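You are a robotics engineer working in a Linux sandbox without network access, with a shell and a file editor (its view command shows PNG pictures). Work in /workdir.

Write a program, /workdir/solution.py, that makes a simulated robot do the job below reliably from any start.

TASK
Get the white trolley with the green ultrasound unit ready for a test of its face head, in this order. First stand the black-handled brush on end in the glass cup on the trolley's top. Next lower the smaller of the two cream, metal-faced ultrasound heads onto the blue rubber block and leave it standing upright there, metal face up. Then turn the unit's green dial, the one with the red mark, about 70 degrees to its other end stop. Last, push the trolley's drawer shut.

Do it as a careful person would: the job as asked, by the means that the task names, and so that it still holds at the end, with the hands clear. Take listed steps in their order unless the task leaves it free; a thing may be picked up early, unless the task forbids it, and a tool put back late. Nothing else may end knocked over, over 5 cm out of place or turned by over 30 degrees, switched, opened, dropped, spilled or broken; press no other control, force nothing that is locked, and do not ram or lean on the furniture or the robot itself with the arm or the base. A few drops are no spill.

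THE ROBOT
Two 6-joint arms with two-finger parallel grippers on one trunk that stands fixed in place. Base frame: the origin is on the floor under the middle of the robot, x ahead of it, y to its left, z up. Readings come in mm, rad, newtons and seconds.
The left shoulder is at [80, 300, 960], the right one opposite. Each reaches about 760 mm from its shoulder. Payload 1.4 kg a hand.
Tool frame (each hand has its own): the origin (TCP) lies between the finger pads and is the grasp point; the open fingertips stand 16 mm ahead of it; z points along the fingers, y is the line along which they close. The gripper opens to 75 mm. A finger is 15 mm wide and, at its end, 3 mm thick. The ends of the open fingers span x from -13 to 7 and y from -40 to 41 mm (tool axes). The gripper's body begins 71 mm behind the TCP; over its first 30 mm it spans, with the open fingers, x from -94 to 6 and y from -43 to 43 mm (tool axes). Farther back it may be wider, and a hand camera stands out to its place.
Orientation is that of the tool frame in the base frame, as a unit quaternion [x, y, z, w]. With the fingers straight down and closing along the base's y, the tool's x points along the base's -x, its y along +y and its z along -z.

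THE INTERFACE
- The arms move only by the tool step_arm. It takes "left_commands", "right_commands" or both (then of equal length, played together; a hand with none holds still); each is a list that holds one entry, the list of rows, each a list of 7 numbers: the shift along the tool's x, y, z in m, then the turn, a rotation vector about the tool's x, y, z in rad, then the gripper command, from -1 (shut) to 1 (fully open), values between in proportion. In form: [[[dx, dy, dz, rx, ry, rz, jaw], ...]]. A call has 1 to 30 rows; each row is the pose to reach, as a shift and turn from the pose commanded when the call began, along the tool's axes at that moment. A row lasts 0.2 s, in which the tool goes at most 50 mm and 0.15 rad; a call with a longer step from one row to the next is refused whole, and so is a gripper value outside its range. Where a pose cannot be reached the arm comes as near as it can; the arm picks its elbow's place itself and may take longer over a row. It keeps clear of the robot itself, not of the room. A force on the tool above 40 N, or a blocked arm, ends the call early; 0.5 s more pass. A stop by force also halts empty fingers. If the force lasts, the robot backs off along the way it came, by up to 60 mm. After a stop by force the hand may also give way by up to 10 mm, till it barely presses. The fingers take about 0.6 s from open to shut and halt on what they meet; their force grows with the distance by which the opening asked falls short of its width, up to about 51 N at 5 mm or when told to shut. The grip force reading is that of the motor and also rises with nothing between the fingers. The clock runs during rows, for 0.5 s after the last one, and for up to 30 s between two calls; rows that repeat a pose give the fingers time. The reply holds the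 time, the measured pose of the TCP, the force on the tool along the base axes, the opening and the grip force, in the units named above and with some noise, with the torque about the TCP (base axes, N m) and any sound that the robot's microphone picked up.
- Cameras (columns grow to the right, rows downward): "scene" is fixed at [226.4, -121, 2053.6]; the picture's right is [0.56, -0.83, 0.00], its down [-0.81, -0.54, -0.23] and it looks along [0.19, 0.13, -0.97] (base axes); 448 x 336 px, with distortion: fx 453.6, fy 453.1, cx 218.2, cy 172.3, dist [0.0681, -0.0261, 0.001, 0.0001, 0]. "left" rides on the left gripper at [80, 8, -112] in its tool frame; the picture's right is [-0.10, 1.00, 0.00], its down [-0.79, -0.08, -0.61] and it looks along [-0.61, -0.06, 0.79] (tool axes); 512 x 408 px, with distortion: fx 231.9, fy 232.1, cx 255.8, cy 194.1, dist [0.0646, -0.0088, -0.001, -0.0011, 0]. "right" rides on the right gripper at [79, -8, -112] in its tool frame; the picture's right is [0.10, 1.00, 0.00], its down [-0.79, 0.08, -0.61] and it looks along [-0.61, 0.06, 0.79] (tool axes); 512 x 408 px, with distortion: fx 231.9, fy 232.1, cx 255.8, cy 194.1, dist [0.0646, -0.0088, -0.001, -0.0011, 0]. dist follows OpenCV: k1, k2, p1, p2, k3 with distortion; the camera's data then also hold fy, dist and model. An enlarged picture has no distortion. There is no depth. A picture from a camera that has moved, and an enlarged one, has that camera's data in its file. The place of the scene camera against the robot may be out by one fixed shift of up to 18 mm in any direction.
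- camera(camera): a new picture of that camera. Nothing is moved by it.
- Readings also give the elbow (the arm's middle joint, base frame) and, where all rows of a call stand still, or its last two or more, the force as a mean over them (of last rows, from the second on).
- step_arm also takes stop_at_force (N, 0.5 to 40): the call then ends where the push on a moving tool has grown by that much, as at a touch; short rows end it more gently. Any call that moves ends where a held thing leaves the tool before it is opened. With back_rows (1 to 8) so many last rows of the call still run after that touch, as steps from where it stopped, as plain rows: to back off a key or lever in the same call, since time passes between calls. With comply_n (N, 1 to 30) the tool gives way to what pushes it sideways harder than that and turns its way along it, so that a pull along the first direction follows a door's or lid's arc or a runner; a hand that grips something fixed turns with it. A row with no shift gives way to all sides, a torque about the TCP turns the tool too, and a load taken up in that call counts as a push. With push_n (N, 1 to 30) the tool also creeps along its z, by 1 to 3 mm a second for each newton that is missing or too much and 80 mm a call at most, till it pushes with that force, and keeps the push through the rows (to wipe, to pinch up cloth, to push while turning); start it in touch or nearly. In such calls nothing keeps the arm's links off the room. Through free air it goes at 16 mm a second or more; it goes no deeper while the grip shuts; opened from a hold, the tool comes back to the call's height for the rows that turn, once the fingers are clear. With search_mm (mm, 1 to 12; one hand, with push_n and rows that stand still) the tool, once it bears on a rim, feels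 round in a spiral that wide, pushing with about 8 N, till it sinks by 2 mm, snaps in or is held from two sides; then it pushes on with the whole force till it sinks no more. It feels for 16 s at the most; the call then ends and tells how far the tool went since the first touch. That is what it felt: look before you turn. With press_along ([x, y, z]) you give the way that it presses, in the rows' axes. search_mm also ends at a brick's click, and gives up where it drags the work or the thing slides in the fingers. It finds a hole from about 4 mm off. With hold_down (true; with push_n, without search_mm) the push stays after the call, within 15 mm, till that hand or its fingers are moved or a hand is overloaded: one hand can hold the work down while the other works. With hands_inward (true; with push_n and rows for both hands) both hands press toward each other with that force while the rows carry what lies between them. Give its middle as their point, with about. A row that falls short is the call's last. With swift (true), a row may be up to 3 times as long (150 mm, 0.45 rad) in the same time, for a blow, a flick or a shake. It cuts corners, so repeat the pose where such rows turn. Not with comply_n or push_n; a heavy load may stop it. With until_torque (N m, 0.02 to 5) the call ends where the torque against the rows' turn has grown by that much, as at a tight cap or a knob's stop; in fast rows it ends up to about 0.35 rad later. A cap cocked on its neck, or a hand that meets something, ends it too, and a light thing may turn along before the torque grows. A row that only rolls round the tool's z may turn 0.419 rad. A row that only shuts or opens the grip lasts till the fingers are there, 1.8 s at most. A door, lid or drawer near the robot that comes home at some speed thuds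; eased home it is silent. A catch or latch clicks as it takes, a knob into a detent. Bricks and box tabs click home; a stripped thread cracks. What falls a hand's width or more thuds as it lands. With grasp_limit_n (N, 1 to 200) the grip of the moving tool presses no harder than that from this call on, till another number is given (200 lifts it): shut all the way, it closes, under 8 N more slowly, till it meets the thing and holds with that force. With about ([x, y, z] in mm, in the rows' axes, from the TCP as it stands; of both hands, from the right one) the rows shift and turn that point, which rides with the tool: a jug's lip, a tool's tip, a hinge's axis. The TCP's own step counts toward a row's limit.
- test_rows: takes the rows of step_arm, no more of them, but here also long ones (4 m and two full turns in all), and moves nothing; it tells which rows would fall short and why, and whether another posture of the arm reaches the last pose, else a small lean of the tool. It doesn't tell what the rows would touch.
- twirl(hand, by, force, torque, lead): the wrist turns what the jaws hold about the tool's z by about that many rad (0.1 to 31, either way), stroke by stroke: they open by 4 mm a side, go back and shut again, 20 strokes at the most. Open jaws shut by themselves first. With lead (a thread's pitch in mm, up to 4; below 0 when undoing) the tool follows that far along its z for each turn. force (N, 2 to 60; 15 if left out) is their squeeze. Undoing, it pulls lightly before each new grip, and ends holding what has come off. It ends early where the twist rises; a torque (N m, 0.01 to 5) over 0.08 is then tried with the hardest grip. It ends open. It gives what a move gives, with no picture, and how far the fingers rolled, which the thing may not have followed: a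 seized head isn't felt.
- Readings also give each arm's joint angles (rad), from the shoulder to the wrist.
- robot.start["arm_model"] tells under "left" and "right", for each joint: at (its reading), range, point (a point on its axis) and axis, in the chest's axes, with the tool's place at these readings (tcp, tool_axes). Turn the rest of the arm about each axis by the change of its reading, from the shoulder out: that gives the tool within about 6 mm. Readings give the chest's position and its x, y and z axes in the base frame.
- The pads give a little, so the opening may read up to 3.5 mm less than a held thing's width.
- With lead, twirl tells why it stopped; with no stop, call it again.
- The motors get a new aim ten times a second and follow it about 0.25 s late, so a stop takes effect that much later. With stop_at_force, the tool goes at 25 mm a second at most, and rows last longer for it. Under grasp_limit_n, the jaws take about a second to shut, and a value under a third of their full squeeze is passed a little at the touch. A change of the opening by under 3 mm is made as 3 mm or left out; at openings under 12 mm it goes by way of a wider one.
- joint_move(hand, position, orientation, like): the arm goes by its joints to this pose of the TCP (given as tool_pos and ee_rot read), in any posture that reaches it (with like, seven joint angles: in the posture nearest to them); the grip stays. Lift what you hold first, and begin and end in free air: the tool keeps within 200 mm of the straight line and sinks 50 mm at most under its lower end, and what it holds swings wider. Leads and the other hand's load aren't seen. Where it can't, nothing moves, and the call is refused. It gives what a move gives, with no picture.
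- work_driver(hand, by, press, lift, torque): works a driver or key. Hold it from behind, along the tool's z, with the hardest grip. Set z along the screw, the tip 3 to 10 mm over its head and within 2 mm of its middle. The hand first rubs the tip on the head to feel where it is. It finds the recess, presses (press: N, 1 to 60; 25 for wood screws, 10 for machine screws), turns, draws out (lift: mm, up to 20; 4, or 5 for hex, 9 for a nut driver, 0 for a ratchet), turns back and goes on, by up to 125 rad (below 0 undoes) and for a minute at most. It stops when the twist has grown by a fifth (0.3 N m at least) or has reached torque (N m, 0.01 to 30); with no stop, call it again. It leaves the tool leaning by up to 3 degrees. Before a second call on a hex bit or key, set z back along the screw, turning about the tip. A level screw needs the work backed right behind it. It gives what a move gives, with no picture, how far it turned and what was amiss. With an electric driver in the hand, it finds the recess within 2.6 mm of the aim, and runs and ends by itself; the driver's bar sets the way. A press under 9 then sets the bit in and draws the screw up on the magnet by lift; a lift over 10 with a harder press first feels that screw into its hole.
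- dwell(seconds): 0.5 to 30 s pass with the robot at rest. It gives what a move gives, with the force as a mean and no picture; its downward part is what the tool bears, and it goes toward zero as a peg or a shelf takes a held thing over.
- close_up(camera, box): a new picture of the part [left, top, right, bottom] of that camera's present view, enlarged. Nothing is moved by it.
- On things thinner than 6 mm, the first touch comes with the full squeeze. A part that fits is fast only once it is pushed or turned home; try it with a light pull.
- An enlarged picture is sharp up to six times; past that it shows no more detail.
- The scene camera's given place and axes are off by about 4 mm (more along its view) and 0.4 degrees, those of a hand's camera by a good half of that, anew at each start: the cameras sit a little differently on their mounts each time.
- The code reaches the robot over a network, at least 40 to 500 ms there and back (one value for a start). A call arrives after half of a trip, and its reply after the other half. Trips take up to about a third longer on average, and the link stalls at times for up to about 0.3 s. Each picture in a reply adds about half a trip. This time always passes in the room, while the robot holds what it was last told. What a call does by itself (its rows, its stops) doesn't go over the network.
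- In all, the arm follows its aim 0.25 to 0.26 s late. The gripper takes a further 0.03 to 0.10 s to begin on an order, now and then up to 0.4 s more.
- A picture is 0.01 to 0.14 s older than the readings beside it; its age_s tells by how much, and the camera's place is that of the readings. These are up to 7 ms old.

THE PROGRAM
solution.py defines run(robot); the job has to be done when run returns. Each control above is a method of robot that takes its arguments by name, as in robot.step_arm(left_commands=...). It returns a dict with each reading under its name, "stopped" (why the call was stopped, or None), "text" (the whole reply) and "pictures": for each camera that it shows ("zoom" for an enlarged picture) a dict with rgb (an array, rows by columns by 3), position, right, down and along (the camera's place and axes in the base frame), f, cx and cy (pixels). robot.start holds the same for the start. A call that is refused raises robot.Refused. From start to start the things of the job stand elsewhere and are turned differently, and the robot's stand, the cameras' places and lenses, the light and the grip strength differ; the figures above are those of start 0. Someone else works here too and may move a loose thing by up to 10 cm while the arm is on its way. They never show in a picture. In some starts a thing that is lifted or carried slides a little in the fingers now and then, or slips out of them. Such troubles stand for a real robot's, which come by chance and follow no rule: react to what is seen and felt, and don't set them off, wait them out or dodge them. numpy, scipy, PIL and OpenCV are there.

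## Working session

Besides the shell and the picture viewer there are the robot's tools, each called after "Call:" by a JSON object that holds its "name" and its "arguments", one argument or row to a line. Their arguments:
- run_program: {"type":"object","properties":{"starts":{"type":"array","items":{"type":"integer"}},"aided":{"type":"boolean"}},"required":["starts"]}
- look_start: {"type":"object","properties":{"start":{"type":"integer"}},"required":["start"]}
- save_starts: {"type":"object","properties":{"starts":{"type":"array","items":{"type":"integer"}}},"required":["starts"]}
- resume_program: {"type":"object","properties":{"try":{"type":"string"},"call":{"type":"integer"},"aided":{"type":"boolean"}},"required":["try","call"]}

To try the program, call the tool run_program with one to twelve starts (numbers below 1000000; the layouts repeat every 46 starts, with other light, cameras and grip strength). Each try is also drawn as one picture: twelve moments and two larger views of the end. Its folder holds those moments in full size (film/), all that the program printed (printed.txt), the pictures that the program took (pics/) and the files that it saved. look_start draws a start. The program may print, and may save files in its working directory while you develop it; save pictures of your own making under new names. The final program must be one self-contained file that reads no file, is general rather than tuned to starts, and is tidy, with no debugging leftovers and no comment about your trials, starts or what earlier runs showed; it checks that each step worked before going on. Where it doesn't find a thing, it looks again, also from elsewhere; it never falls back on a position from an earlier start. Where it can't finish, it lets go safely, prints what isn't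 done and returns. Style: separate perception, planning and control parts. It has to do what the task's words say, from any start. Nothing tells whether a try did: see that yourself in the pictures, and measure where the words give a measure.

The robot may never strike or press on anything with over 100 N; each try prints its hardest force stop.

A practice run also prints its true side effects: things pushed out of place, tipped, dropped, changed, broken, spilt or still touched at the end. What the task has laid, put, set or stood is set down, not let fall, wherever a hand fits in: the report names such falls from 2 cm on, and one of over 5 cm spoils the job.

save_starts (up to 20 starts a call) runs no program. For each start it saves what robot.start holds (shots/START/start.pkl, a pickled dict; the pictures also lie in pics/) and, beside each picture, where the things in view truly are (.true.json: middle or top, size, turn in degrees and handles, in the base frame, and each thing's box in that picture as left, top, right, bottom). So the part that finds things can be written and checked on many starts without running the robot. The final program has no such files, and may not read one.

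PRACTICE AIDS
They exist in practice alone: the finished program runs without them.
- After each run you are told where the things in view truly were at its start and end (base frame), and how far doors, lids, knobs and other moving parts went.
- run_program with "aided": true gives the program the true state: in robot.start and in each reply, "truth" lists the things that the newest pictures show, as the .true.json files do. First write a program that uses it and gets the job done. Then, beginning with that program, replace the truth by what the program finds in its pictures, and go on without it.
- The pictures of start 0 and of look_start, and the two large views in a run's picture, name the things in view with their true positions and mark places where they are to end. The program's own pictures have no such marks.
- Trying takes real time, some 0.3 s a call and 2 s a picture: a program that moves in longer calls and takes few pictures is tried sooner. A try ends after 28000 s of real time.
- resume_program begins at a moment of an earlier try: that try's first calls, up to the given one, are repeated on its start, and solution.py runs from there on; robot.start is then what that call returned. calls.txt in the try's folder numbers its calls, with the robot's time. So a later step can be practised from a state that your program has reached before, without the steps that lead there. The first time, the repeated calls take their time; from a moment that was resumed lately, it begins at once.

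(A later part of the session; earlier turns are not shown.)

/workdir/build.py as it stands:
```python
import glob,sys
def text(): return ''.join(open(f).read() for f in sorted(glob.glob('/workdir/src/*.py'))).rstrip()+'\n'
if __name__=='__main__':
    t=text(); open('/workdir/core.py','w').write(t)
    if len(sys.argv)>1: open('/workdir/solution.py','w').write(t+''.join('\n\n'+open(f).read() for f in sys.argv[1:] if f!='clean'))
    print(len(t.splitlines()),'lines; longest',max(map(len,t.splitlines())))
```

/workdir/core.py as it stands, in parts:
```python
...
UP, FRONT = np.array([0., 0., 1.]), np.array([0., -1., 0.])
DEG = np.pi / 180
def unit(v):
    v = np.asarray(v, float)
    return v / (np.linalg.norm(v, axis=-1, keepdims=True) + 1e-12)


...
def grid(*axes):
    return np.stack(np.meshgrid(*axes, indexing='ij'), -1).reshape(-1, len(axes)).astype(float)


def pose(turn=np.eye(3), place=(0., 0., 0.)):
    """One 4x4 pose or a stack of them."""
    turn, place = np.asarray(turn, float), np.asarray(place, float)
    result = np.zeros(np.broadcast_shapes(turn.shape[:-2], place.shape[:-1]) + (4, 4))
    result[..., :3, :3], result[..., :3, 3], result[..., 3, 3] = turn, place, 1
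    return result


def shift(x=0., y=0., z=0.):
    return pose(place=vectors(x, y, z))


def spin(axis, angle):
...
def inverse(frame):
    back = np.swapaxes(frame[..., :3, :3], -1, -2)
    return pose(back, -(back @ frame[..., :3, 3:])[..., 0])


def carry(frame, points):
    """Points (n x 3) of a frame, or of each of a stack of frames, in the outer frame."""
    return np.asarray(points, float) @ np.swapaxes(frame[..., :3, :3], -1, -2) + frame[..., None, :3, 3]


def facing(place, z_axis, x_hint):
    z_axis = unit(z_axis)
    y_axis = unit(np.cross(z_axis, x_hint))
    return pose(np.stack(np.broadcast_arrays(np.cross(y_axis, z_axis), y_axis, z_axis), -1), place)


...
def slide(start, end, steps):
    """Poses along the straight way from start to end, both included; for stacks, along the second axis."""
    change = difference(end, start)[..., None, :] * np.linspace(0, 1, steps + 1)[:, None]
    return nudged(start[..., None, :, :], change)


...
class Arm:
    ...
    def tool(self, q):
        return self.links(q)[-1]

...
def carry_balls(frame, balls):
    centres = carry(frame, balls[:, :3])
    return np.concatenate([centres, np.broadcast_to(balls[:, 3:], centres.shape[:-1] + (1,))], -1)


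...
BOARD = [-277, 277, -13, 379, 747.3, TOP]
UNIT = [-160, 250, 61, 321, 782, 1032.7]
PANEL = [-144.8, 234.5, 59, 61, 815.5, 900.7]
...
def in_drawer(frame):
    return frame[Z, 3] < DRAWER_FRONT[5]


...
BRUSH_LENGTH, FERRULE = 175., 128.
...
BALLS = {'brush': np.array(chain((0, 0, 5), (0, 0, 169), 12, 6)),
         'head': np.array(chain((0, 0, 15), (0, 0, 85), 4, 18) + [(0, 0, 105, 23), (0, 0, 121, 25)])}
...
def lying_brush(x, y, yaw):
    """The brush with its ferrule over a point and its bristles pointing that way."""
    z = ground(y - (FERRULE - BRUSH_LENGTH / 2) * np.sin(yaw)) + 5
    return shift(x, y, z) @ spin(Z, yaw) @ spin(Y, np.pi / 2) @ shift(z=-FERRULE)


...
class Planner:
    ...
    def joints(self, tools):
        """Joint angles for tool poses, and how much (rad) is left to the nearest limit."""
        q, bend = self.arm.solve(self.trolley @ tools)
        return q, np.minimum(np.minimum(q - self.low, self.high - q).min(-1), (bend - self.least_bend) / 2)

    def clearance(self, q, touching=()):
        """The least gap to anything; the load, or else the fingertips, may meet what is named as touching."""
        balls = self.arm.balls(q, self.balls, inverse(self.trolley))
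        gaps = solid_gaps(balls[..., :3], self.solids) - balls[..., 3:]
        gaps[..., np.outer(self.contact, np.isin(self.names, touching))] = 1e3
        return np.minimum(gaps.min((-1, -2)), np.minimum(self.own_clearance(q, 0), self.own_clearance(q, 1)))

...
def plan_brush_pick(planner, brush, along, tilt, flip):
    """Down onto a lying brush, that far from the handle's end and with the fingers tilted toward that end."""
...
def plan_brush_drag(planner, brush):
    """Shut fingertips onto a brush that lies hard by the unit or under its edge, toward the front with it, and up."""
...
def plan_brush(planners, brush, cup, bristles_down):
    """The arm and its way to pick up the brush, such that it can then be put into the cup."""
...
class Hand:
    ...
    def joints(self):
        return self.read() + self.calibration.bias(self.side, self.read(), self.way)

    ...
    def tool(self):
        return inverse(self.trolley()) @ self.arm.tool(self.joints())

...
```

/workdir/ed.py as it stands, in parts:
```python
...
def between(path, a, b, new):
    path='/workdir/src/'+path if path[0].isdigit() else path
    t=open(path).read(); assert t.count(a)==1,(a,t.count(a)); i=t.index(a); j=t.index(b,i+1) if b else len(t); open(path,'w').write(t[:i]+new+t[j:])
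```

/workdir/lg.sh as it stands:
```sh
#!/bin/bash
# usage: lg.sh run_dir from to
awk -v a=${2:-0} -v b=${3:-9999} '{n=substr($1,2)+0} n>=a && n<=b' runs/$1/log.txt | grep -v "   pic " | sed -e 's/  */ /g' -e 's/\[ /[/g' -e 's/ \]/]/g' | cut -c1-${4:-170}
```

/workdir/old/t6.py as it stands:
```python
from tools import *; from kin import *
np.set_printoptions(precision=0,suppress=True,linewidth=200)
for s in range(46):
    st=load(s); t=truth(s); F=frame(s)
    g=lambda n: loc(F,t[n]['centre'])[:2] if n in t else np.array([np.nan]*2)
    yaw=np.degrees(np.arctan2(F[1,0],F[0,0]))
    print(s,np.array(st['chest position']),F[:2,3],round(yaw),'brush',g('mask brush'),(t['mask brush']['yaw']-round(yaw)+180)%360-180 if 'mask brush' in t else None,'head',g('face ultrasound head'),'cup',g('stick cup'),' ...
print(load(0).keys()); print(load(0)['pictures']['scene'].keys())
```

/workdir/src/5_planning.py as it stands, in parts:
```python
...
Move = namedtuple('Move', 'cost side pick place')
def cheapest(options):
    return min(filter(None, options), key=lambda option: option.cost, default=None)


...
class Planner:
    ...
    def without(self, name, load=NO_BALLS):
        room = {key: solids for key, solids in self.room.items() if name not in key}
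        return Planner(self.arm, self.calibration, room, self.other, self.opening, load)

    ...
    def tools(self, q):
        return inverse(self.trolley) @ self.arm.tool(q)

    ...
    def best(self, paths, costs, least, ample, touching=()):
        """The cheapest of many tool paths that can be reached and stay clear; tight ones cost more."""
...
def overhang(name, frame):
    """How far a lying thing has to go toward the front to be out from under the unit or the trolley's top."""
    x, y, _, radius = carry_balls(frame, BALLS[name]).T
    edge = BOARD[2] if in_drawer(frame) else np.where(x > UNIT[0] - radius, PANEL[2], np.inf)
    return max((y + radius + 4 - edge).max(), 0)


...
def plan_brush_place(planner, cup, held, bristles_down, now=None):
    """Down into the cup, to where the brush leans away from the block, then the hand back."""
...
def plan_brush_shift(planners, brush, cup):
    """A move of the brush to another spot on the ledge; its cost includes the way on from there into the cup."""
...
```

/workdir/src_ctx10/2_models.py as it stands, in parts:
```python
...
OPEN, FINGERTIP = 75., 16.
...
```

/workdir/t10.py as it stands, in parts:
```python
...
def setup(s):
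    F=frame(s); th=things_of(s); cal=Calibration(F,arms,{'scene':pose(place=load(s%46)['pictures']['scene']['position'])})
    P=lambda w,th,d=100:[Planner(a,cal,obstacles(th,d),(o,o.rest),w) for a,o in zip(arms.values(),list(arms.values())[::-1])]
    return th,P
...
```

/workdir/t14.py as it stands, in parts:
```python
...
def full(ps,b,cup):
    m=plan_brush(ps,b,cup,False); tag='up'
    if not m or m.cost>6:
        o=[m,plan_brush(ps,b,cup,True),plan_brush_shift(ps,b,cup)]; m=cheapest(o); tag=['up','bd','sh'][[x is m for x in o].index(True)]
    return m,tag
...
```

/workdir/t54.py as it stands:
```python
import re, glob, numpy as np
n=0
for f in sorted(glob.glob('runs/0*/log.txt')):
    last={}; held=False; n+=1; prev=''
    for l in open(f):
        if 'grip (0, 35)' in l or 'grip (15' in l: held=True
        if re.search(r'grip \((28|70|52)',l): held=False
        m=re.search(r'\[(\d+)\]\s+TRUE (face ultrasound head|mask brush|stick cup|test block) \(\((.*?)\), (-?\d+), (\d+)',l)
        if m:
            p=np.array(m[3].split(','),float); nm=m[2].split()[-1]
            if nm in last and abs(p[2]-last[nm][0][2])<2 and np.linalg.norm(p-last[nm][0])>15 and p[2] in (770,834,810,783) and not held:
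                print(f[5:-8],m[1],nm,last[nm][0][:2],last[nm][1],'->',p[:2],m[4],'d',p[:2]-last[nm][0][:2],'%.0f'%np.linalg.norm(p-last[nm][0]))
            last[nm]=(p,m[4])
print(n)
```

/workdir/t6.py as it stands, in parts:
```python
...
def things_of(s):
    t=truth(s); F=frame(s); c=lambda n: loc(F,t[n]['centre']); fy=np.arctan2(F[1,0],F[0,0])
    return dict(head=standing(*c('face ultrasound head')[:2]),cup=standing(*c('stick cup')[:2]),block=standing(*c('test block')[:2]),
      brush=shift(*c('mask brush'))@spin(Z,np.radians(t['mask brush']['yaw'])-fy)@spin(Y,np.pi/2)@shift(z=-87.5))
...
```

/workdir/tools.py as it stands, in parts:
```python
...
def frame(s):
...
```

```bash
cd /workdir && ./lg.sh 028_start203 24 400 220 | grep -v "align\|plan_view\|settle" | cut -c1-200; cat t10.py; sed -n 1,60p src/2_models.py
```

```text
[24] find_drawer Match(v[103.05] z708 s[99 99] f[78 99] e316) 
[27] find_lying_brush Match(v[87.65, 10.42, 6.28] z770 s[99 99 99 80] f[98 83 93 82] e1297) 
[27] plan_brush_shift None 
[28] travel right at [-357.6 -681.6 1042.5] miss [2.2 -0.4 3.4] [-0.5 -0.8 -0.1] w75.0 F[2.6 -0.8 3.4] dq [-0.2 0.1 0.6 -0.1 -0.2 -0.3] 6.9s
[29] grip (28.0,) left at [-394.1 152.5 1043.1] w28.5 F[2.7 0.2 1.9] 
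[30] travel left at [-32.2 -14. 853.5] miss [0.8 -0.8 4.5] [-0.1 -0.8 0.1] w28.5 F[-6. 1.7 0.2] dq [0.1 -0.8 -0.8 0.7 0.2 -0.1] 6.7s
[31] find_lying_brush Match(v[86.44, 9.49, 6.29] z770 s[99 99 99 53] f[98 83 90 83] e3417) 
[32] TRUE mask brush ((143, 10, 770), 0, 0)
[32] line left at [-21.4 -3.6 803.] miss [-1.2 -0.7 2.6] [-0.2 -0.3 -0.1] w28.5 F[-8.1 2. 1.5] 3.6s
[33] find_lying_brush Match(v[187.75, 7.89, -0.0] z770 s[99 99 99 35] f[95 29 27 81] e1625) 
[36] find_lying_brush Match(v[182.91, 9.68, 0.0] z770 s[99 99 99 80] f[99 93 99 84] e722) 
[36] PRINT Setback: the brush is not where it was
[39] find_lying_brush Match(v[182.46, 8.47, 6.28] z770 s[99 99 99 80] f[97 69 68 81] e1553) 
[39] plan_brush_shift None 
[39] plan_brush_drag None 
[39] plan_brush_drag None 
[39] PRINT Stopped: the brush is out of reach. Not done: stand the brush in the cup; set the face head on the block; turn the dial; shut the drawer; see that it all still holds
[40] travel left at [-394.2 154.5 1042.9] miss [-0.8 0.4 0.1] [-0. -0.1 -0.] w28.5 F[3.7 0.5 1.6] dq [0.2 0.1 0.1 0. 0.1 0.2] 8.7s
[40] PRINT calls 40 pics 23 141s
from t6 import *
import core
def setup(s):
    F=frame(s); th=things_of(s); cal=Calibration(F,arms,{'scene':pose(place=load(s%46)['pictures']['scene']['position'])})
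    P=lambda w,th,d=100:[Planner(a,cal,obstacles(th,d),(o,o.rest),w) for a,o in zip(arms.values(),list(arms.values())[::-1])]
    return th,P
if __name__=='__main__':
  for s in map(int,sys.argv[1:]):
    th,P=setup(s)
    for p in P(28,th):
      for bd in (0,1):
        for flip in (0,np.pi):
          for grip in (95,108,125):
            row=''
            for tilt in range(-30,61,10):
                lean=np.arange(-50,51,5)*DEG
                axis = th['brush'] @ brush_end(bd) @ shift(z=grip)
                axis = facing(axis[:3, 3], axis[:3, Z], -UP) @ spin(Z, lean)
                hand = spin(Y, np.pi / 2 + tilt*DEG) @ spin(Z, flip) @ shift(x=1, z=-FINGERTIP)
                lowest = carry(axis @ hand, grid((-8, 6), (-8, 8), [FINGERTIP]))[..., Z].min(1)
                grasps = axis @ shift(x=(lowest - axis[:, Z, 3] + 5) / np.cos(lean)) @ hand
                q,sp=p.joints(grasps); ok=sp>0
                if ok.any(): ok&=p.clearance(q,('board','brush','drawer'))>4
                if ok.any():
                    k=np.where(ok)[0][np.abs(lean[ok]).argmin()]
                    pl=plan_brush_place(p,th['cup'],inverse(grasps[k])@th['brush'],bd)
                    row+=' %d:L%d%s'%(tilt,round(lean[k]/DEG),'/P%.0f'%pl.clearance if pl else '')
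            if row: print(s,p.arm.side,'bd',bd,'flip',int(flip>0),'grip',grip,row)
# ======================================================================================================================
# Models: the arms
# ======================================================================================================================

class Arm:
    """Kinematics of one arm in the base frame. Joints: yaw, three pitches, wrist swing, roll."""
    SHOULDER, UPPER, FORE, ELBOW, WRIST, TOOL_X, TOOL_Z = 20., 264., 245., 60., 74.2, 43.8, 166.1
    JOINTS = [0, 1, 3, 4, 5, 6]
    ZERO = np.array([0, 0, 0, 0, np.pi / 2, 0])
    RANGE = np.array([[-2.583, 3.019], [-1.536, 2.059], [0.035, 3.054], [-1.536, 1.536], [0.035, 3.107],
                      [-2.059, 2.059]])
    MASSES = [((0, 0, 130), 1.2), ((-55, 0, 130), 0.9), ((-30, 0, 55), 0.45), ((0, 0, 10), 0.4), ((-40, 0, -85), 0.7)]

    def __init__(self, side):
        self.side = side
        mirror = 1 if side == 'left' else -1
        self.base = np.array([60., 300. * mirror, 960.])
        self.sign = np.array([-mirror, 1, 1, 1, -mirror, -mirror])
        ends = (self.RANGE - self.ZERO[:, None]) * self.sign[:, None]
        self.low, self.high = ends.min(1), ends.max(1)
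        self.rest = np.array([22. * mirror, -8, 98, 80, 0, 45 * mirror]) * DEG

    def links(self, q):
        """Frames of the upper arm, the forearm, the two wrist links and the tool."""
        q = np.moveaxis(np.asarray(q, float), -1, 0)
        upper = shift(*self.base) @ spin(Z, q[0]) @ shift(x=self.SHOULDER) @ spin(Y, q[1])
        fore = upper @ shift(z=self.UPPER) @ spin(Y, q[2])
        wrist = fore @ shift(x=-self.ELBOW, z=self.FORE) @ spin(Y, q[3])
        swing = wrist @ shift(z=self.WRIST) @ spin(X, q[4])
        return [upper, fore, wrist, swing, swing @ spin(Z, q[5]) @ shift(x=self.TOOL_X, z=self.TOOL_Z)]

    def tool(self, q):
        return self.links(q)[-1]

    def balls(self, q, parts, frame=np.eye(4)):
        """Balls fixed to the links, in the base frame or as carried by another."""
        return np.concatenate([carry_balls(frame @ link, part) for link, part in zip(self.links(q), parts)],
                              -2).astype(np.float32)

    def solve(self, tool):
        """Joint angles for tool poses, and how far the elbow is from stretched (negative: out of reach)."""
        turn = tool[..., :3, :3]
        wrist = tool[..., :3, 3] - turn[..., Z] * self.TOOL_Z - turn[..., X] * self.TOOL_X - self.base
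        yaw = np.arctan2(wrist[..., Y], wrist[..., X])
        local = spin(Z, -yaw)[..., :3, :3] @ turn
        pitch = np.arctan2(local[..., X, Z], local[..., Z, Z]) % (2 * np.pi)
        out = length(wrist[..., :2]) - self.SHOULDER - self.WRIST * np.sin(pitch)
        rise = wrist[..., Z] - self.WRIST * np.cos(pitch)
        fore = np.hypot(self.FORE, self.ELBOW)
        cosine = (out ** 2 + rise ** 2 - self.UPPER ** 2 - fore ** 2) / (2 * self.UPPER * fore)
        bend = np.arccos(np.clip(cosine, -1, 1))
        shoulder = np.arctan2(out, rise) - np.arctan2(fore * np.sin(bend), self.UPPER + fore * np.cos(bend))
        elbow = bend + np.arctan2(self.ELBOW, self.FORE)
        q = np.stack([yaw, shoulder, elbow, pitch - shoulder - elbow, -np.arcsin(np.clip(local[..., Y, Z], -1, 1)),
                      np.arctan2(local[..., Y, X], local[..., Y, Y])], -1)
        return q, np.where(cosine > 1, 1 - cosine, bend)

    def weight(self, q):
        """Torque of the arm's own weight on each joint (N m)."""
        links = self.links(q)
```

```bash
cd /workdir && cat > t60.py <<'E'
from t10 import *
import time
seen={}
for s in range(46):
    F=frame(s); k=(round(F[0,3]),round(F[1,3]),round(np.arctan2(F[1,0],F[0,0])/DEG))
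    th=things_of(s); m=carry(th['brush'],[(0,0,87)])[0]
    seen.setdefault(k,[]).append('%d:%d,%d,%d'%(s,m[0],m[1],round(np.arctan2(th['brush'][1,2],th['brush'][0,2])/DEG)))
for k,v in seen.items(): print(k,' '.join(v))
E
python build.py; python t60.py; python t54.py 2>/dev/null | tail -25
```

```text
2145 lines; longest 120
(505, -61, -45) 0:101,20,-176 1:127,13,-13 4:97,10,164 5:-60,7,1 6:-60,8,172 7:22,6,-167 9:47,10,0 10:-55,37,180 12:-12,37,-1 14:119,9,179 17:41,12,171 21:125,7,177 22:47,10,0 23:-39,5,-4 25:-24,15,4 26:113,-5,-1 27:61,17,-14 29:89,-2,179 30:-43,3,176 32:170,3,178 33:77,25,-175 34:60,13,165 35:95,4,11 37:47,10,0 39:29,25,-178 40:22,24,-172 42:-21,17,-177 43:87,21,172 45:47,10,0
(505, -131, -45) 2:75,10,-6 3:42,9,165 8:46,10,0 11:41,9,-176 13:93,19,5 20:104,10,-168 36:81,15,6 38:46,10,0
(600, 314, 0) 15:6,12,-2 16:46,11,0
(576, -131, -45) 18:-20,26,172 28:46,11,0 31:131,16,-169
(650, 264, 0) 19:46,11,0 24:-10,10,6
(540, -96, -45) 41:-19,0,0 44:113,10,15
016_start19 37 brush [47. 11.] 0 -> [51. 29.] -20 d [ 4. 18.] 18
016_start3 36 brush [42. 10.] 165 -> [48. 65.] 180 d [ 6. 55.] 55
016_start3 63 brush [48. 51.] 179 -> [47. 18.] 180 d [ -1. -33.] 33
017_start24 31 brush [-10.  11.] 6 -> [83. 33.] 6 d [93. 22.] 96
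018_start47 35 brush [128.  13.] -13 -> [190.  26.] -13 d [62. 13.] 63
022_start101 36 brush [47. 11.] 0 -> [47. 62.] 2 d [ 0. 51.] 51
022_start101 51 brush [47. 62.] 2 -> [42.  8.] 3 d [ -5. -54.] 54
022_start103 36 brush [42.  9.] 184 -> [43. 66.] 178 d [ 1. 57.] 57
022_start103 51 brush [42. 65.] 178 -> [39.  8.] 178 d [ -3. -57.] 57
022_start117 37 brush [-25.  16.] 4 -> [-25.  62.] 0 d [ 0. 46.] 46
022_start117 52 brush [-25.  62.] 0 -> [-27.   8.] 0 d [ -2. -54.] 54
023_start152 36 brush [119.  10.] 179 -> [174.  64.] 178 d [55. 54.] 77
023_start152 58 brush [175.  63.] 178 -> [170.   9.] 179 d [ -5. -54.] 54
025_start160 36 brush [47. 11.] 0 -> [113.  14.] 0 d [66.  3.] 66
025_start161 32 brush [-40.   6.] -4 -> [24. 28.] -4 d [64. 22.] 68
025_start165 33 brush [65. 21.] -14 -> [98. 57.] -10 d [33. 36.] 49
025_start165 53 brush [101.  59.] -10 -> [98. 10.] -12 d [ -3. -49.] 49
025_start168 32 brush [-45.   4.] 176 -> [43. 45.] 176 d [88. 41.] 97
026_start172 35 brush [59. 14.] 165 -> [40. 62.] 164 d [-19.  48.] 52
026_start174 31 brush [82. 16.] 6 -> [128.  45.] 6 d [46. 29.] 54
026_start183 35 brush [47. 11.] 0 -> [124.  39.] 2 d [77. 28.] 82
027_start202 37 brush [-21.  26.] 172 -> [66. 19.] 171 d [87. -7.] 87
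027_start203 136 cup [-240.  201.] -90 -> [-250.  213.] -80 d [-10.  12.] 16
028_start203 32 brush [47. 11.] 0 -> [143.  10.] 0 d [96. -1.] 96
96
```

```bash
cd /workdir && cat > t61.py <<'E'
from t10 import *
# which pinches reach a far brush?
for s in (19,16):
  th,P=setup(s)
  for mx,my,yaw in [(100,10,0),(147,10,0),(147,-5,0),(130,45,0),(115,62,0),(80,65,0),(47,65,0)]:
    th['brush']=b=lying_brush(mx+(FERRULE-87)*np.cos(yaw),my,yaw)
    p=P(28,th)[0]; row=''
    for along in (12,25,40,55,85):
      for tilt in range(-75,1,15):
        for flip in (0,np.pi):
          pk=plan_brush_pick(p,b,along,tilt*DEG,flip)
          if pk and pk.cost<12: row+=' %d/%d/%d:%.0f'%(along,tilt,flip>0,pk.cost)
    d=plan_brush_drag(P(0,th)[0],b); up=plan_brush(P(28,th),b,th['cup'],True)
    print(s,(mx,my),'drag',d and round(d.cost,1),'upended',up and round(up.cost,1),row)
E
python t61.py
```

```text
19 (100, 10) drag None upended None 
19 (147, 10) drag None upended None 
19 (147, -5) drag None upended None 
19 (130, 45) drag None upended None 
19 (115, 62) drag None upended None 
19 (80, 65) drag None upended None 
19 (47, 65) drag None upended None 
16 (100, 10) drag 2.5 upended 8.4  12/-30/0:4 25/-30/0:2 40/-45/0:6 40/-30/0:1 55/-45/0:2 55/-30/0:1 85/-45/0:2
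16 (147, 10) drag 3.6 upended 9.3  12/-45/0:2 12/-30/0:1 25/-45/0:2 40/-45/0:3 55/-45/0:3 85/-45/0:4
16 (147, -5) drag 7.3 upended 8.7  12/-45/0:2 12/-30/0:1 25/-45/0:2 40/-45/0:2 55/-45/0:2
16 (130, 45) drag 4.0 upended 21.0 
16 (115, 62) drag 3.5 upended None 
16 (80, 65) drag 3.9 upended None 
16 (47, 65) drag 3.7 upended None 
```

```bash
cd /workdir && cat > t62.py <<'E'
from t10 import *
for s in (19,24):
  th,P=setup(s); print(s,{k:v[:3,3].round() for k,v in th.items()})
  th.pop('brush')
  for w in (28,):
   p=P(w,th)[0]
   for x,y in [(20,10),(45,10),(70,10),(90,10),(60,45),(40,60),(0,62),(-30,62)]:
    az,el,roll=grid(np.arange(-30,91,10),np.arange(10,81,10),np.arange(0,360,15)).T*DEG
    T=shift(x,y,767)@spin(Z,az)@spin(Y,np.pi/2+el)@spin(Z,roll)@shift(x=1,z=-FINGERTIP)
    q,sp=p.joints(T); ok=sp>0
    c=np.where(ok,p.clearance(q,('board','drawer')),-99)
    ok&=c>3
    out={}
    for k in np.where(ok)[0]: out.setdefault((round(az[k]/DEG),round(el[k]/DEG)),[]).append(round(roll[k]/DEG))
    print((x,y),'reach',(sp>0).sum(),'free',ok.sum(),' '.join('a%de%d:%d-%d'%(*k,min(v),max(v)) for k,v in out.items())[:420])
E
python t62.py; sed -n 60,135p src/2_models.py
```

```text
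19 {'head': array([-108.,   14.,  765.]), 'cup': array([-240.,  201.,  765.]), 'block': array([-230.,   96.,  765.]), 'brush': array([-40.,  11., 770.])}
(20, 10) reach 850 free 48 a20e50:0-0 a30e30:15-15 a30e40:0-15 a30e50:0-150 a40e10:15-30 a40e20:15-30 a40e30:15-45 a40e40:0-345 a40e50:0-150 a50e10:30-75 a50e20:45-75 a50e30:30-60 a50e40:0-345 a50e50:150-345 a60e30:345-345 a60e40:330-345
(45, 10) reach 723 free 48 a20e40:0-0 a20e50:0-0 a30e10:0-15 a30e20:0-15 a30e30:0-15 a30e40:0-345 a30e50:0-150 a40e10:15-30 a40e20:15-30 a40e30:15-315 a40e40:0-345 a40e50:135-150 a50e10:30-60 a50e20:45-45 a50e30:315-330 a50e40:165-345 a50e50:300-315 a60e20:300-315 a60e30:315-330
(70, 10) reach 613 free 36 a20e40:0-0 a30e10:0-15 a30e20:0-15 a30e30:0-120 a30e40:0-135 a30e50:150-150 a40e10:15-30 a40e20:15-30 a40e30:15-315 a40e40:150-345 a50e10:30-30 a50e20:300-315 a50e30:300-330 a50e40:300-315 a60e10:315-315 a60e20:300-315
(90, 10) reach 504 free 18 a20e40:0-0 a30e10:15-15 a30e20:15-15 a30e30:0-120 a30e40:135-135 a40e10:30-30 a40e20:15-30 a40e30:315-315 a40e40:285-315 a50e20:300-315 a50e30:300-315
(60, 45) reach 674 free 5 a50e20:0-15 a50e30:0-0 a60e30:300-315
(40, 60) reach 779 free 0 
(0, 62) reach 1004 free 0 
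(-30, 62) reach 1192 free 0 
24 {'head': array([-190.,   11.,  765.]), 'cup': array([-225.,  195.,  765.]), 'block': array([-230.,   96.,  765.]), 'brush': array([-97.,   2., 770.])}
(20, 10) reach 850 free 110 a0e60:0-0 a10e50:0-30 a10e60:15-30 a20e40:0-0 a20e50:0-45 a20e60:15-45 a30e10:0-15 a30e20:15-15 a30e30:0-120 a30e40:0-345 a30e50:0-150 a40e10:15-30 a40e20:15-30 a40e30:15-315 a40e40:0-345 a40e50:0-150 a50e10:30-75 a50e20:45-315 a50e30:30-330 a50e40:0-345 a50e50:150-345 a60e20:300-315 a60e30:315-345 a60e40:315-345 a60e50:315-315
(45, 10) reach 723 free 88 a0e50:0-0 a10e40:30-30 a10e50:0-30 a20e30:0-60 a20e40:0-45 a20e50:0-45 a30e10:15-15 a30e20:0-75 a30e30:0-120 a30e40:0-345 a30e50:0-150 a40e10:15-30 a40e20:15-90 a40e30:15-315 a40e40:0-345 a40e50:135-150 a50e10:30-75 a50e20:45-315 a50e30:300-330 a50e40:165-345 a50e50:300-315 a60e20:300-315 a60e30:315-330
(70, 10) reach 613 free 55 a10e40:30-30 a10e50:0-30 a20e30:0-345 a20e40:0-45 a30e10:15-15 a30e20:0-75 a30e30:0-120 a30e40:0-135 a30e50:150-150 a40e10:15-30 a40e20:15-90 a40e30:15-315 a40e40:150-345 a50e10:30-30 a50e20:300-315 a50e30:300-330 a50e40:300-315 a60e10:315-315 a60e20:300-315
(90, 10) reach 504 free 30 a10e40:30-30 a20e30:0-60 a20e40:0-45 a30e10:15-15 a30e20:0-75 a30e30:0-120 a30e40:135-135 a40e10:30-30 a40e20:15-30 a40e30:285-315 a40e40:285-315 a50e20:300-315 a50e30:300-315
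(60, 45) reach 674 free 5 a50e20:0-15 a50e30:0-0 a60e30:300-315
(40, 60) reach 779 free 0 
(0, 62) reach 1004 free 0 
(-30, 62) reach 1192 free 0 
        links = self.links(q)
        torque = np.zeros(np.shape(q))
        for joint, (link, axis) in enumerate([(0, Y), (1, Y), (2, Y), (3, X), (3, Z)], start=1):
            for frame, (centre, mass) in list(zip(links, self.MASSES))[joint - 1:]:
                lever = (carry(frame, [centre])[..., 0, :] - links[link][..., :3, 3]) / 1000
                torque[..., joint] += (links[link][..., :3, axis] * np.cross(lever, -9.81 * mass * UP)).sum(-1)
        return torque


LINK_BALLS = [np.array(balls, float) for balls in (
    chain((0, 0, 60), (0, 0, 264), 5, 40),
    chain((0, 0, 0), (-55, 0, 55), 2, 42) + chain((-60, 0, 90), (-60, 0, 245), 6, 37),
    chain((0, 0, 30), (-60, 0, 45), 3, 27) + chain((-45, 0, 72), (-65, 0, 72), 2, 37),
    chain((0, 0, -5), (0, 0, 65), 4, 32))]
PALM_BALLS = np.array([(88, 0, -122, 24)] + chain((0, 0, -122), (60, 0, -122), 4, 9)
                      + [(x, y, -86, 17) for x in (-8, -32, -56, -80) for y in (-28, 0, 28)], float)
ROUGH_BALLS = [part[::2] for part in LINK_BALLS] + [np.array(
    [(88, 0, -122, 24)] + [(x, y, -80, 26) for x in (-12, -72) for y in (-26, 26)]
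    + [(-4, y, z, 22) for y in (-24, 24) for z in (-38, -4)], float)]
FINGER_SECTIONS = [(14, 4, (-6, -1, 4)), (7, 6, (-10, -3, 3)), (-2, 9, (-14, 1)), (-14, 12, (-20, 0)),
                   (-28, 16, (-28, -2)), (-44, 20, (-42, -22, -3)), (-62, 24, (-80, -55, -30, -5))]
FINGER_HULL = [(6, 0, 16), (6, 3, 16), (-8, 0, 16), (-8, 3, 16), (7, 0, -72), (7, 26, -68), (-90, 0, -62),
               (-90, 26, -62), (6, 20, -45)]
PALM_HULL = grid((-94, 8), (-46, 46), (-74, -100))
TRUNK = [[-75, 165, -430, 430, 780, 880, 0], [-100, 50, -60, 60, 0, 2500, 30], [60, 60, 300, 300, 860, 1000, 62],
         [60, 60, -300, -300, 860, 1000, 62], [-3000, 3000, -3000, 3000, 1500, 3000, 0]]
OPEN, FINGERTIP = 75., 16.


def finger_balls(opening):
    return np.array([(x, side * (opening + thick) / 2, z, thick / 2)
                     for side in (-1, 1) for z, thick, xs in FINGER_SECTIONS for x in xs])


def carry_balls(frame, balls):
    centres = carry(frame, balls[:, :3])
    return np.concatenate([centres, np.broadcast_to(balls[:, 3:], centres.shape[:-1] + (1,))], -1)


# ======================================================================================================================
# Models: the trolley and the things on it. Boxes are [x from, x to, y from, y to, z from, z to].
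# ======================================================================================================================

TOP = 765.
BOARD = [-277, 277, -13, 379, 747.3, TOP]
UNIT = [-160, 250, 61, 321, 782, 1032.7]
PANEL = [-144.8, 234.5, 59, 61, 815.5, 900.7]
SCREEN = [23.3, 217, 231, 232, 1080, 1179]
MONITOR = [12, 228, 232, 255, 1069, 1190]
RAILS = [[-298, -283, 0, 364, 798, 822], [283, 298, 0, 364, 798, 822]]
POSTS = [[x, x + 21, y, y + 36, 0, 824] for x in (-301, 280) for y in (-20.5, 348)]
DRAWER_FRONT = np.array([-275.6, 275.6, -21.4, -7.5, 637.5, 744.2])
KNOB, DRAWER_TRAVEL, TRAY = np.array([0, -38.5, 708]), 270., 650.
DIAL = np.array([170, 40.5, 853])
DIAL_RADIUS, DIAL_SWEEP, MARK_HEIGHT = 11., 70 * DEG, 1.4
BUTTONS = [np.array([45, 55.8, 857]), np.array([-95, 55.6, 857])]
SOLIDS = np.array([UNIT, PANEL, BOARD] + RAILS + POSTS + [MONITOR], float)


def drawer_walls(out):
    """The front and the two sides of the drawer when it is that far out."""
    front = DRAWER_FRONT - (0, 0, out, out, 0, 0)
    return np.array([front] + [[x, x + 28, front[2], BOARD[2], *front[4:]] for x in (-276, 248)])


def ground(y):
    """The height that a thing lies at when its middle is that far back: on the trolley's top or in the drawer."""
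    return np.where(y > BOARD[2] - 3, TOP, TRAY)


def in_drawer(frame):
    return frame[Z, 3] < DRAWER_FRONT[5]


def lies(frame):
    return abs(frame[Z, Z]) < 0.5
```

```bash
cd /workdir && cat > t62.py <<'E'
from t10 import *
for s in (19,):
  th,P=setup(s)
  th.pop('brush')
  for w in (0,):
   p=P(w,th)[0]
   for x,y in [(100,20),(80,40),(60,50),(40,58),(20,62),(0,62),(-30,62),(-30,68)]:
    az,el,roll=grid(np.arange(-30,91,5),np.arange(10,81,5),np.arange(0,360,15)).T*DEG
    T=shift(x,y,777)@spin(Z,az)@spin(Y,np.pi/2+el)@spin(Z,roll)@shift(x=1,z=-FINGERTIP)
    q,sp=p.joints(T); ok=sp>0
    c=np.full(len(q),-99.); c[ok]=p.clearance(q[ok],('board','drawer','unit'))
    ok&=c>3
    out={}
    for k in np.where(ok)[0]: out.setdefault((round(az[k]/DEG),round(el[k]/DEG)),[]).append(round(roll[k]/DEG))
    print((x,y),'reach',(sp>0).sum(),'free',ok.sum(),'best clr %.0f'%c.max(),' '.join('a%de%d:%s'%(*k,','.join(map(str,v))) for k,v in out.items())[:400])
E
python t62.py
```

```text
(100, 20) reach 1698 free 56 best clr 20 a20e35:0 a20e40:0 a25e30:0 a25e35:0 a30e20:120 a30e25:135 a30e30:0,15,135,345 a30e35:0 a35e20:15,105 a35e25:0,15,120,135 a35e30:0,135,330,345 a35e35:345 a40e10:30 a40e15:30 a40e20:15 a40e30:315,330,345 a40e35:330 a45e15:285,300 a45e20:285,300 a45e25:300,315 a45e30:285,300,315,330 a45e35:285,300,315 a50e15:285,300 a50e20:285,300 a50e25:285,300,315 a50e30:300 a55e10:285 a55e15:285,300 a55e20:285,300
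(80, 40) reach 2098 free 34 best clr 20 a35e30:0 a35e35:15 a40e15:15 a40e20:15 a40e25:0,15,120 a40e30:0,15,135 a40e35:0,150 a45e10:15 a45e15:15 a45e20:15 a45e25:0,15 a45e30:0,345 a50e10:30 a50e15:285 a50e20:15 a50e25:315 a50e30:345 a55e15:285 a55e20:285,300 a55e25:300,315 a55e30:300,315 a60e15:285 a60e20:300 a60e25:300
(60, 50) reach 2493 free 34 best clr 21 a40e10:0 a40e35:15 a40e40:15 a45e10:0 a45e15:15 a45e20:15 a45e25:0,15 a45e30:0,15 a45e35:15,150 a50e10:15 a50e15:15 a50e20:0,15 a50e25:0,15,30 a50e30:0,15 a50e35:0,150 a50e40:165 a55e10:15,30 a55e15:15,30 a55e20:15 a55e30:345 a60e20:300 a60e25:300,315 a60e30:330
(40, 58) reach 2903 free 37 best clr 21 a45e10:0 a45e30:15 a45e35:15 a50e10:0,15 a50e15:0,15,345 a50e20:15 a50e25:0,15 a50e30:15 a50e35:15,150 a55e10:0,15 a55e15:0,15,30 a55e20:0,15,30 a55e25:0,15,30 a55e30:0,15,30 a55e35:150 a55e40:165 a60e10:15,30 a60e15:15,30 a60e20:15 a60e30:0 a65e10:15
(20, 62) reach 3323 free 44 best clr 17 a50e20:15 a50e25:15 a50e30:15 a50e35:15 a55e10:0,15 a55e15:0,15 a55e20:0,15 a55e25:0,15 a55e30:15 a55e35:15,150 a55e40:165 a60e10:0,15,30 a60e15:0,15,30 a60e20:0,15,30 a60e25:0,15,30 a60e30:0,15,30 a60e35:15,150 a60e40:165 a60e45:180 a65e10:0,15,30,45 a65e15:0,15,30 a65e20:15 a65e30:0
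(0, 62) reach 3746 free 24 best clr 12 a60e25:30 a60e30:30 a60e35:30 a60e40:30 a65e10:15,30,45 a65e15:15,30,45 a65e20:15,30,45 a65e25:15,30 a65e30:15,30 a65e35:15 a65e40:165,180 a70e10:0,15 a70e15:15 a70e30:0
(-30, 62) reach 4450 free 13 best clr 11 a60e15:90 a60e20:90 a60e25:90 a65e15:75,90 a65e20:75,90,105 a65e25:75,90 a65e30:90 a65e35:75 a70e10:60
(-30, 68) reach 4459 free 3 best clr 8 a65e15:90 a65e20:90 a65e25:90
```

```bash
cd /workdir && python - <<'E'
from ed import *
between('5_planning.py', "def plan_brush_pick(", "def plan_brush_drag(", '''def overhang(name, frame):
    """How far a lying thing has to go toward the front to be out from under the unit or the trolley's top."""
    x, y, _, radius = carry_balls(frame, BALLS[name]).T
    edge = BOARD[2] if in_drawer(frame) else np.where(x > UNIT[0] - radius, PANEL[2], np.inf)
    return max((y + radius + 4 - edge).max(), 0)


def squared(brush, tool):
    """A lying brush as it is turned by fingertips that shut on it askew."""
    tip, ridge = carry(tool, [FINGERTIP * UP])[0], np.cross(UP, tool[:3, Y])
    turn = np.arctan(np.cross(brush[:3, Z], ridge)[Z] / (brush[:3, Z] @ ridge))
    return pose(place=tip) @ spin(Z, turn) @ pose(place=-tip) @ brush


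def plan_brush_pick(planner, brush, along, tilt, flip, skew=0.):
    """Down onto a lying brush, that far from the handle's end and with the fingers tilted toward that end.

    The poses between the first and the last cover both the way down and the way out with the brush."""
    lean, spot = np.arange(-45, 46, 5) * DEG, carry(brush, [(0, 0, along)])[0]
    brush = pose(place=spot) @ spin(Z, skew) @ pose(place=-spot) @ brush
    axis = facing(spot, brush[:3, Z], -UP) @ spin(Z, lean)
    hand = spin(Y, np.pi / 2 + tilt) @ spin(Z, flip) @ shift(x=1, z=-FINGERTIP)
    lowest = carry(axis @ hand, grid((-8, 6), (-8, 8), [FINGERTIP]))[..., Z].min(1)
    grasps = axis @ shift(x=(lowest - axis[:, Z, 3] + 5) / np.cos(lean)) @ hand
    above = pose(place=150 * UP if in_drawer(brush) else 70 * unit(UP - grasps[:, :3, Z])) @ grasps
    down = slide(above, grasps, 6 if in_drawer(brush) else 3)
    paths = np.concatenate([down[:, :-1], shift(y=-overhang('brush', brush)) @ down, down[:, -1:]], 1)
    costs = (lean / (14 * DEG)) ** 2 + (tilt / (35 * DEG)) ** 2 + (skew / (15 * DEG)) ** 2
    return planner.without('brush').best(paths, costs, 4, 20, ('tray',) if in_drawer(brush) else ('board', 'drawer'))


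''')
between('5_planning.py', "def plan_brush(planners", "def plan_brush_shift(", '''def plan_brush(planners, brush, cup, bristles_down, skew=0.):
    """The arm and its way to pick up the brush, such that it can then be put into the cup."""
    options = []
    for planner in planners:
        for along, tilt, flip in grid((108, 124) + (140, 152, 160) * bristles_down, np.arange(0, 61, 10) * DEG,
                                      (0, np.pi)):
            grip = (BRUSH_LENGTH - along, -tilt, flip) if bristles_down else (along, tilt, flip)
            pick = plan_brush_pick(planner, brush, *grip, skew)
            held = pick and inverse(pick.tools[-1]) @ squared(brush, pick.tools[-1])
            place = pick and plan_brush_place(planner, cup, held, bristles_down)
            awkward = 6 * bristles_down + (max(along - 124, 0) / 20) ** 2
            options.append(place and Move(pick.cost + place.cost + awkward, planner.arm.side, pick, place))
    return cheapest(options)


''')
E
python build.py; cat > t61.py <<'E'
from t10 import *
import time
for s in (19,24):
  th,P=setup(s)
  for mx,my,yaw in [(47,11,0),(100,10,0),(147,10,0),(147,-5,0),(124,39,0),(130,45,0),(100,52,0),(47,50,0),(47,62,0)]:
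    th['brush']=b=lying_brush(mx+(FERRULE-87)*np.cos(yaw),my,yaw); row=''; t0=time.time()
    for sk in (0,10,20,30,40):
        up=plan_brush(P(28,th),b,th['cup'],True,sk*DEG)
        if up: T=up.pick.tools[-1]; row+=' sk%d c%.1f(%.1f clr%.0f x%.0f lean%.0f)'%(sk,up.cost,up.pick.cost,up.pick.clearance,T[0,3]-b[0,3],np.arcsin(T[2,1])/DEG)
    d=plan_brush_drag(P(0,th)[0],b)
    print(s,(mx,my),'drag',d and round(d.cost,1),row,'%.0fs'%(time.time()-t0))
E
python t61.py; cat ed.py
```

```text
2158 lines; longest 120
19 (47, 11) drag 4.2  sk0 c14.9(7.6 clr6 x26 lean30) sk10 c11.7(4.8 clr9 x27 lean20) sk20 c11.2(4.5 clr11 x57 lean10) sk30 c12.2(5.7 clr17 x58 lean5) sk40 c15.6(9.3 clr22 x58 lean5) 3s
19 (100, 10) drag None  sk10 c19.1(9.3 clr4 x5 lean30) sk20 c10.4(4.1 clr17 x55 lean5) sk30 c12.7(6.1 clr18 x40 lean0) sk40 c16.9(9.5 clr15 x25 lean-5) 2s
19 (147, 10) drag None  sk20 c12.1(5.1 clr15 x23 lean0) sk30 c16.5(8.0 clr10 x11 lean-5) sk40 c22.8(13.1 clr6 x4 lean-10) 1s
19 (147, -5) drag None  sk10 c13.2(5.8 clr8 x23 lean10) sk20 c11.6(4.2 clr20 x23 lean-5) sk30 c14.3(7.3 clr17 x23 lean-10) sk40 c19.3(11.2 clr13 x11 lean-15) 1s
19 (124, 39) drag None  sk30 c19.5(10.1 clr7 x5 lean10) sk40 c20.4(12.3 clr6 x12 lean0) 1s
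19 (130, 45) drag None  1s
19 (100, 52) drag None  1s
19 (47, 50) drag 4.8  2s
19 (47, 62) drag None  1s
24 (47, 11) drag 3.1  sk0 c13.9(6.6 clr11 x42 lean30) sk10 c10.0(3.5 clr9 x43 lean10) sk20 c9.9(3.3 clr17 x41 lean5) sk30 c12.1(5.6 clr17 x42 lean5) sk40 c15.8(9.2 clr22 x41 lean0) 3s
24 (100, 10) drag 4.7  sk0 c8.9(2.3 clr19 x40 lean10) sk10 c9.2(2.0 clr16 x24 lean5) sk20 c10.5(4.0 clr19 x55 lean5) sk30 c12.7(6.1 clr18 x40 lean0) sk40 c17.3(9.5 clr15 x25 lean-5) 2s
24 (147, 10) drag None  sk10 c14.5(6.8 clr4 x23 lean10) sk20 c12.4(5.1 clr15 x23 lean0) sk30 c16.7(8.0 clr10 x11 lean-5) sk40 c22.5(13.1 clr6 x4 lean-10) 1s
24 (147, -5) drag None  sk10 c11.4(4.2 clr8 x22 lean0) sk20 c11.0(4.7 clr23 x38 lean0) sk30 c14.3(7.3 clr17 x23 lean-10) sk40 c19.6(11.2 clr13 x11 lean-15) 1s
24 (124, 39) drag 5.2  sk0 c14.8(6.2 clr4 x12 lean20) sk10 c17.1(7.4 clr6 x5 lean20) sk20 c16.1(8.9 clr4 x24 lean15) sk30 c20.0(10.1 clr7 x5 lean10) sk40 c20.4(12.3 clr6 x12 lean0) 1s
24 (130, 45) drag 6.4  sk0 c24.4(14.4 clr5 x4 lean45) 1s
24 (100, 52) drag 6.0  1s
24 (47, 50) drag 4.7  1s
24 (47, 62) drag None  1s
def sub(path, a, b, every=False):
    path='/workdir/src/'+path if path[0].isdigit() else path
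    t=open(path).read(); assert a in t, (path,a); assert every or t.count(a)==1,('several',a); open(path,'w').write(t.replace(a,b))
def between(path, a, b, new):
    path='/workdir/src/'+path if path[0].isdigit() else path
    t=open(path).read(); assert t.count(a)==1,(a,t.count(a)); i=t.index(a); j=t.index(b,i+1) if b else len(t); open(path,'w').write(t[:i]+new+t[j:])
```

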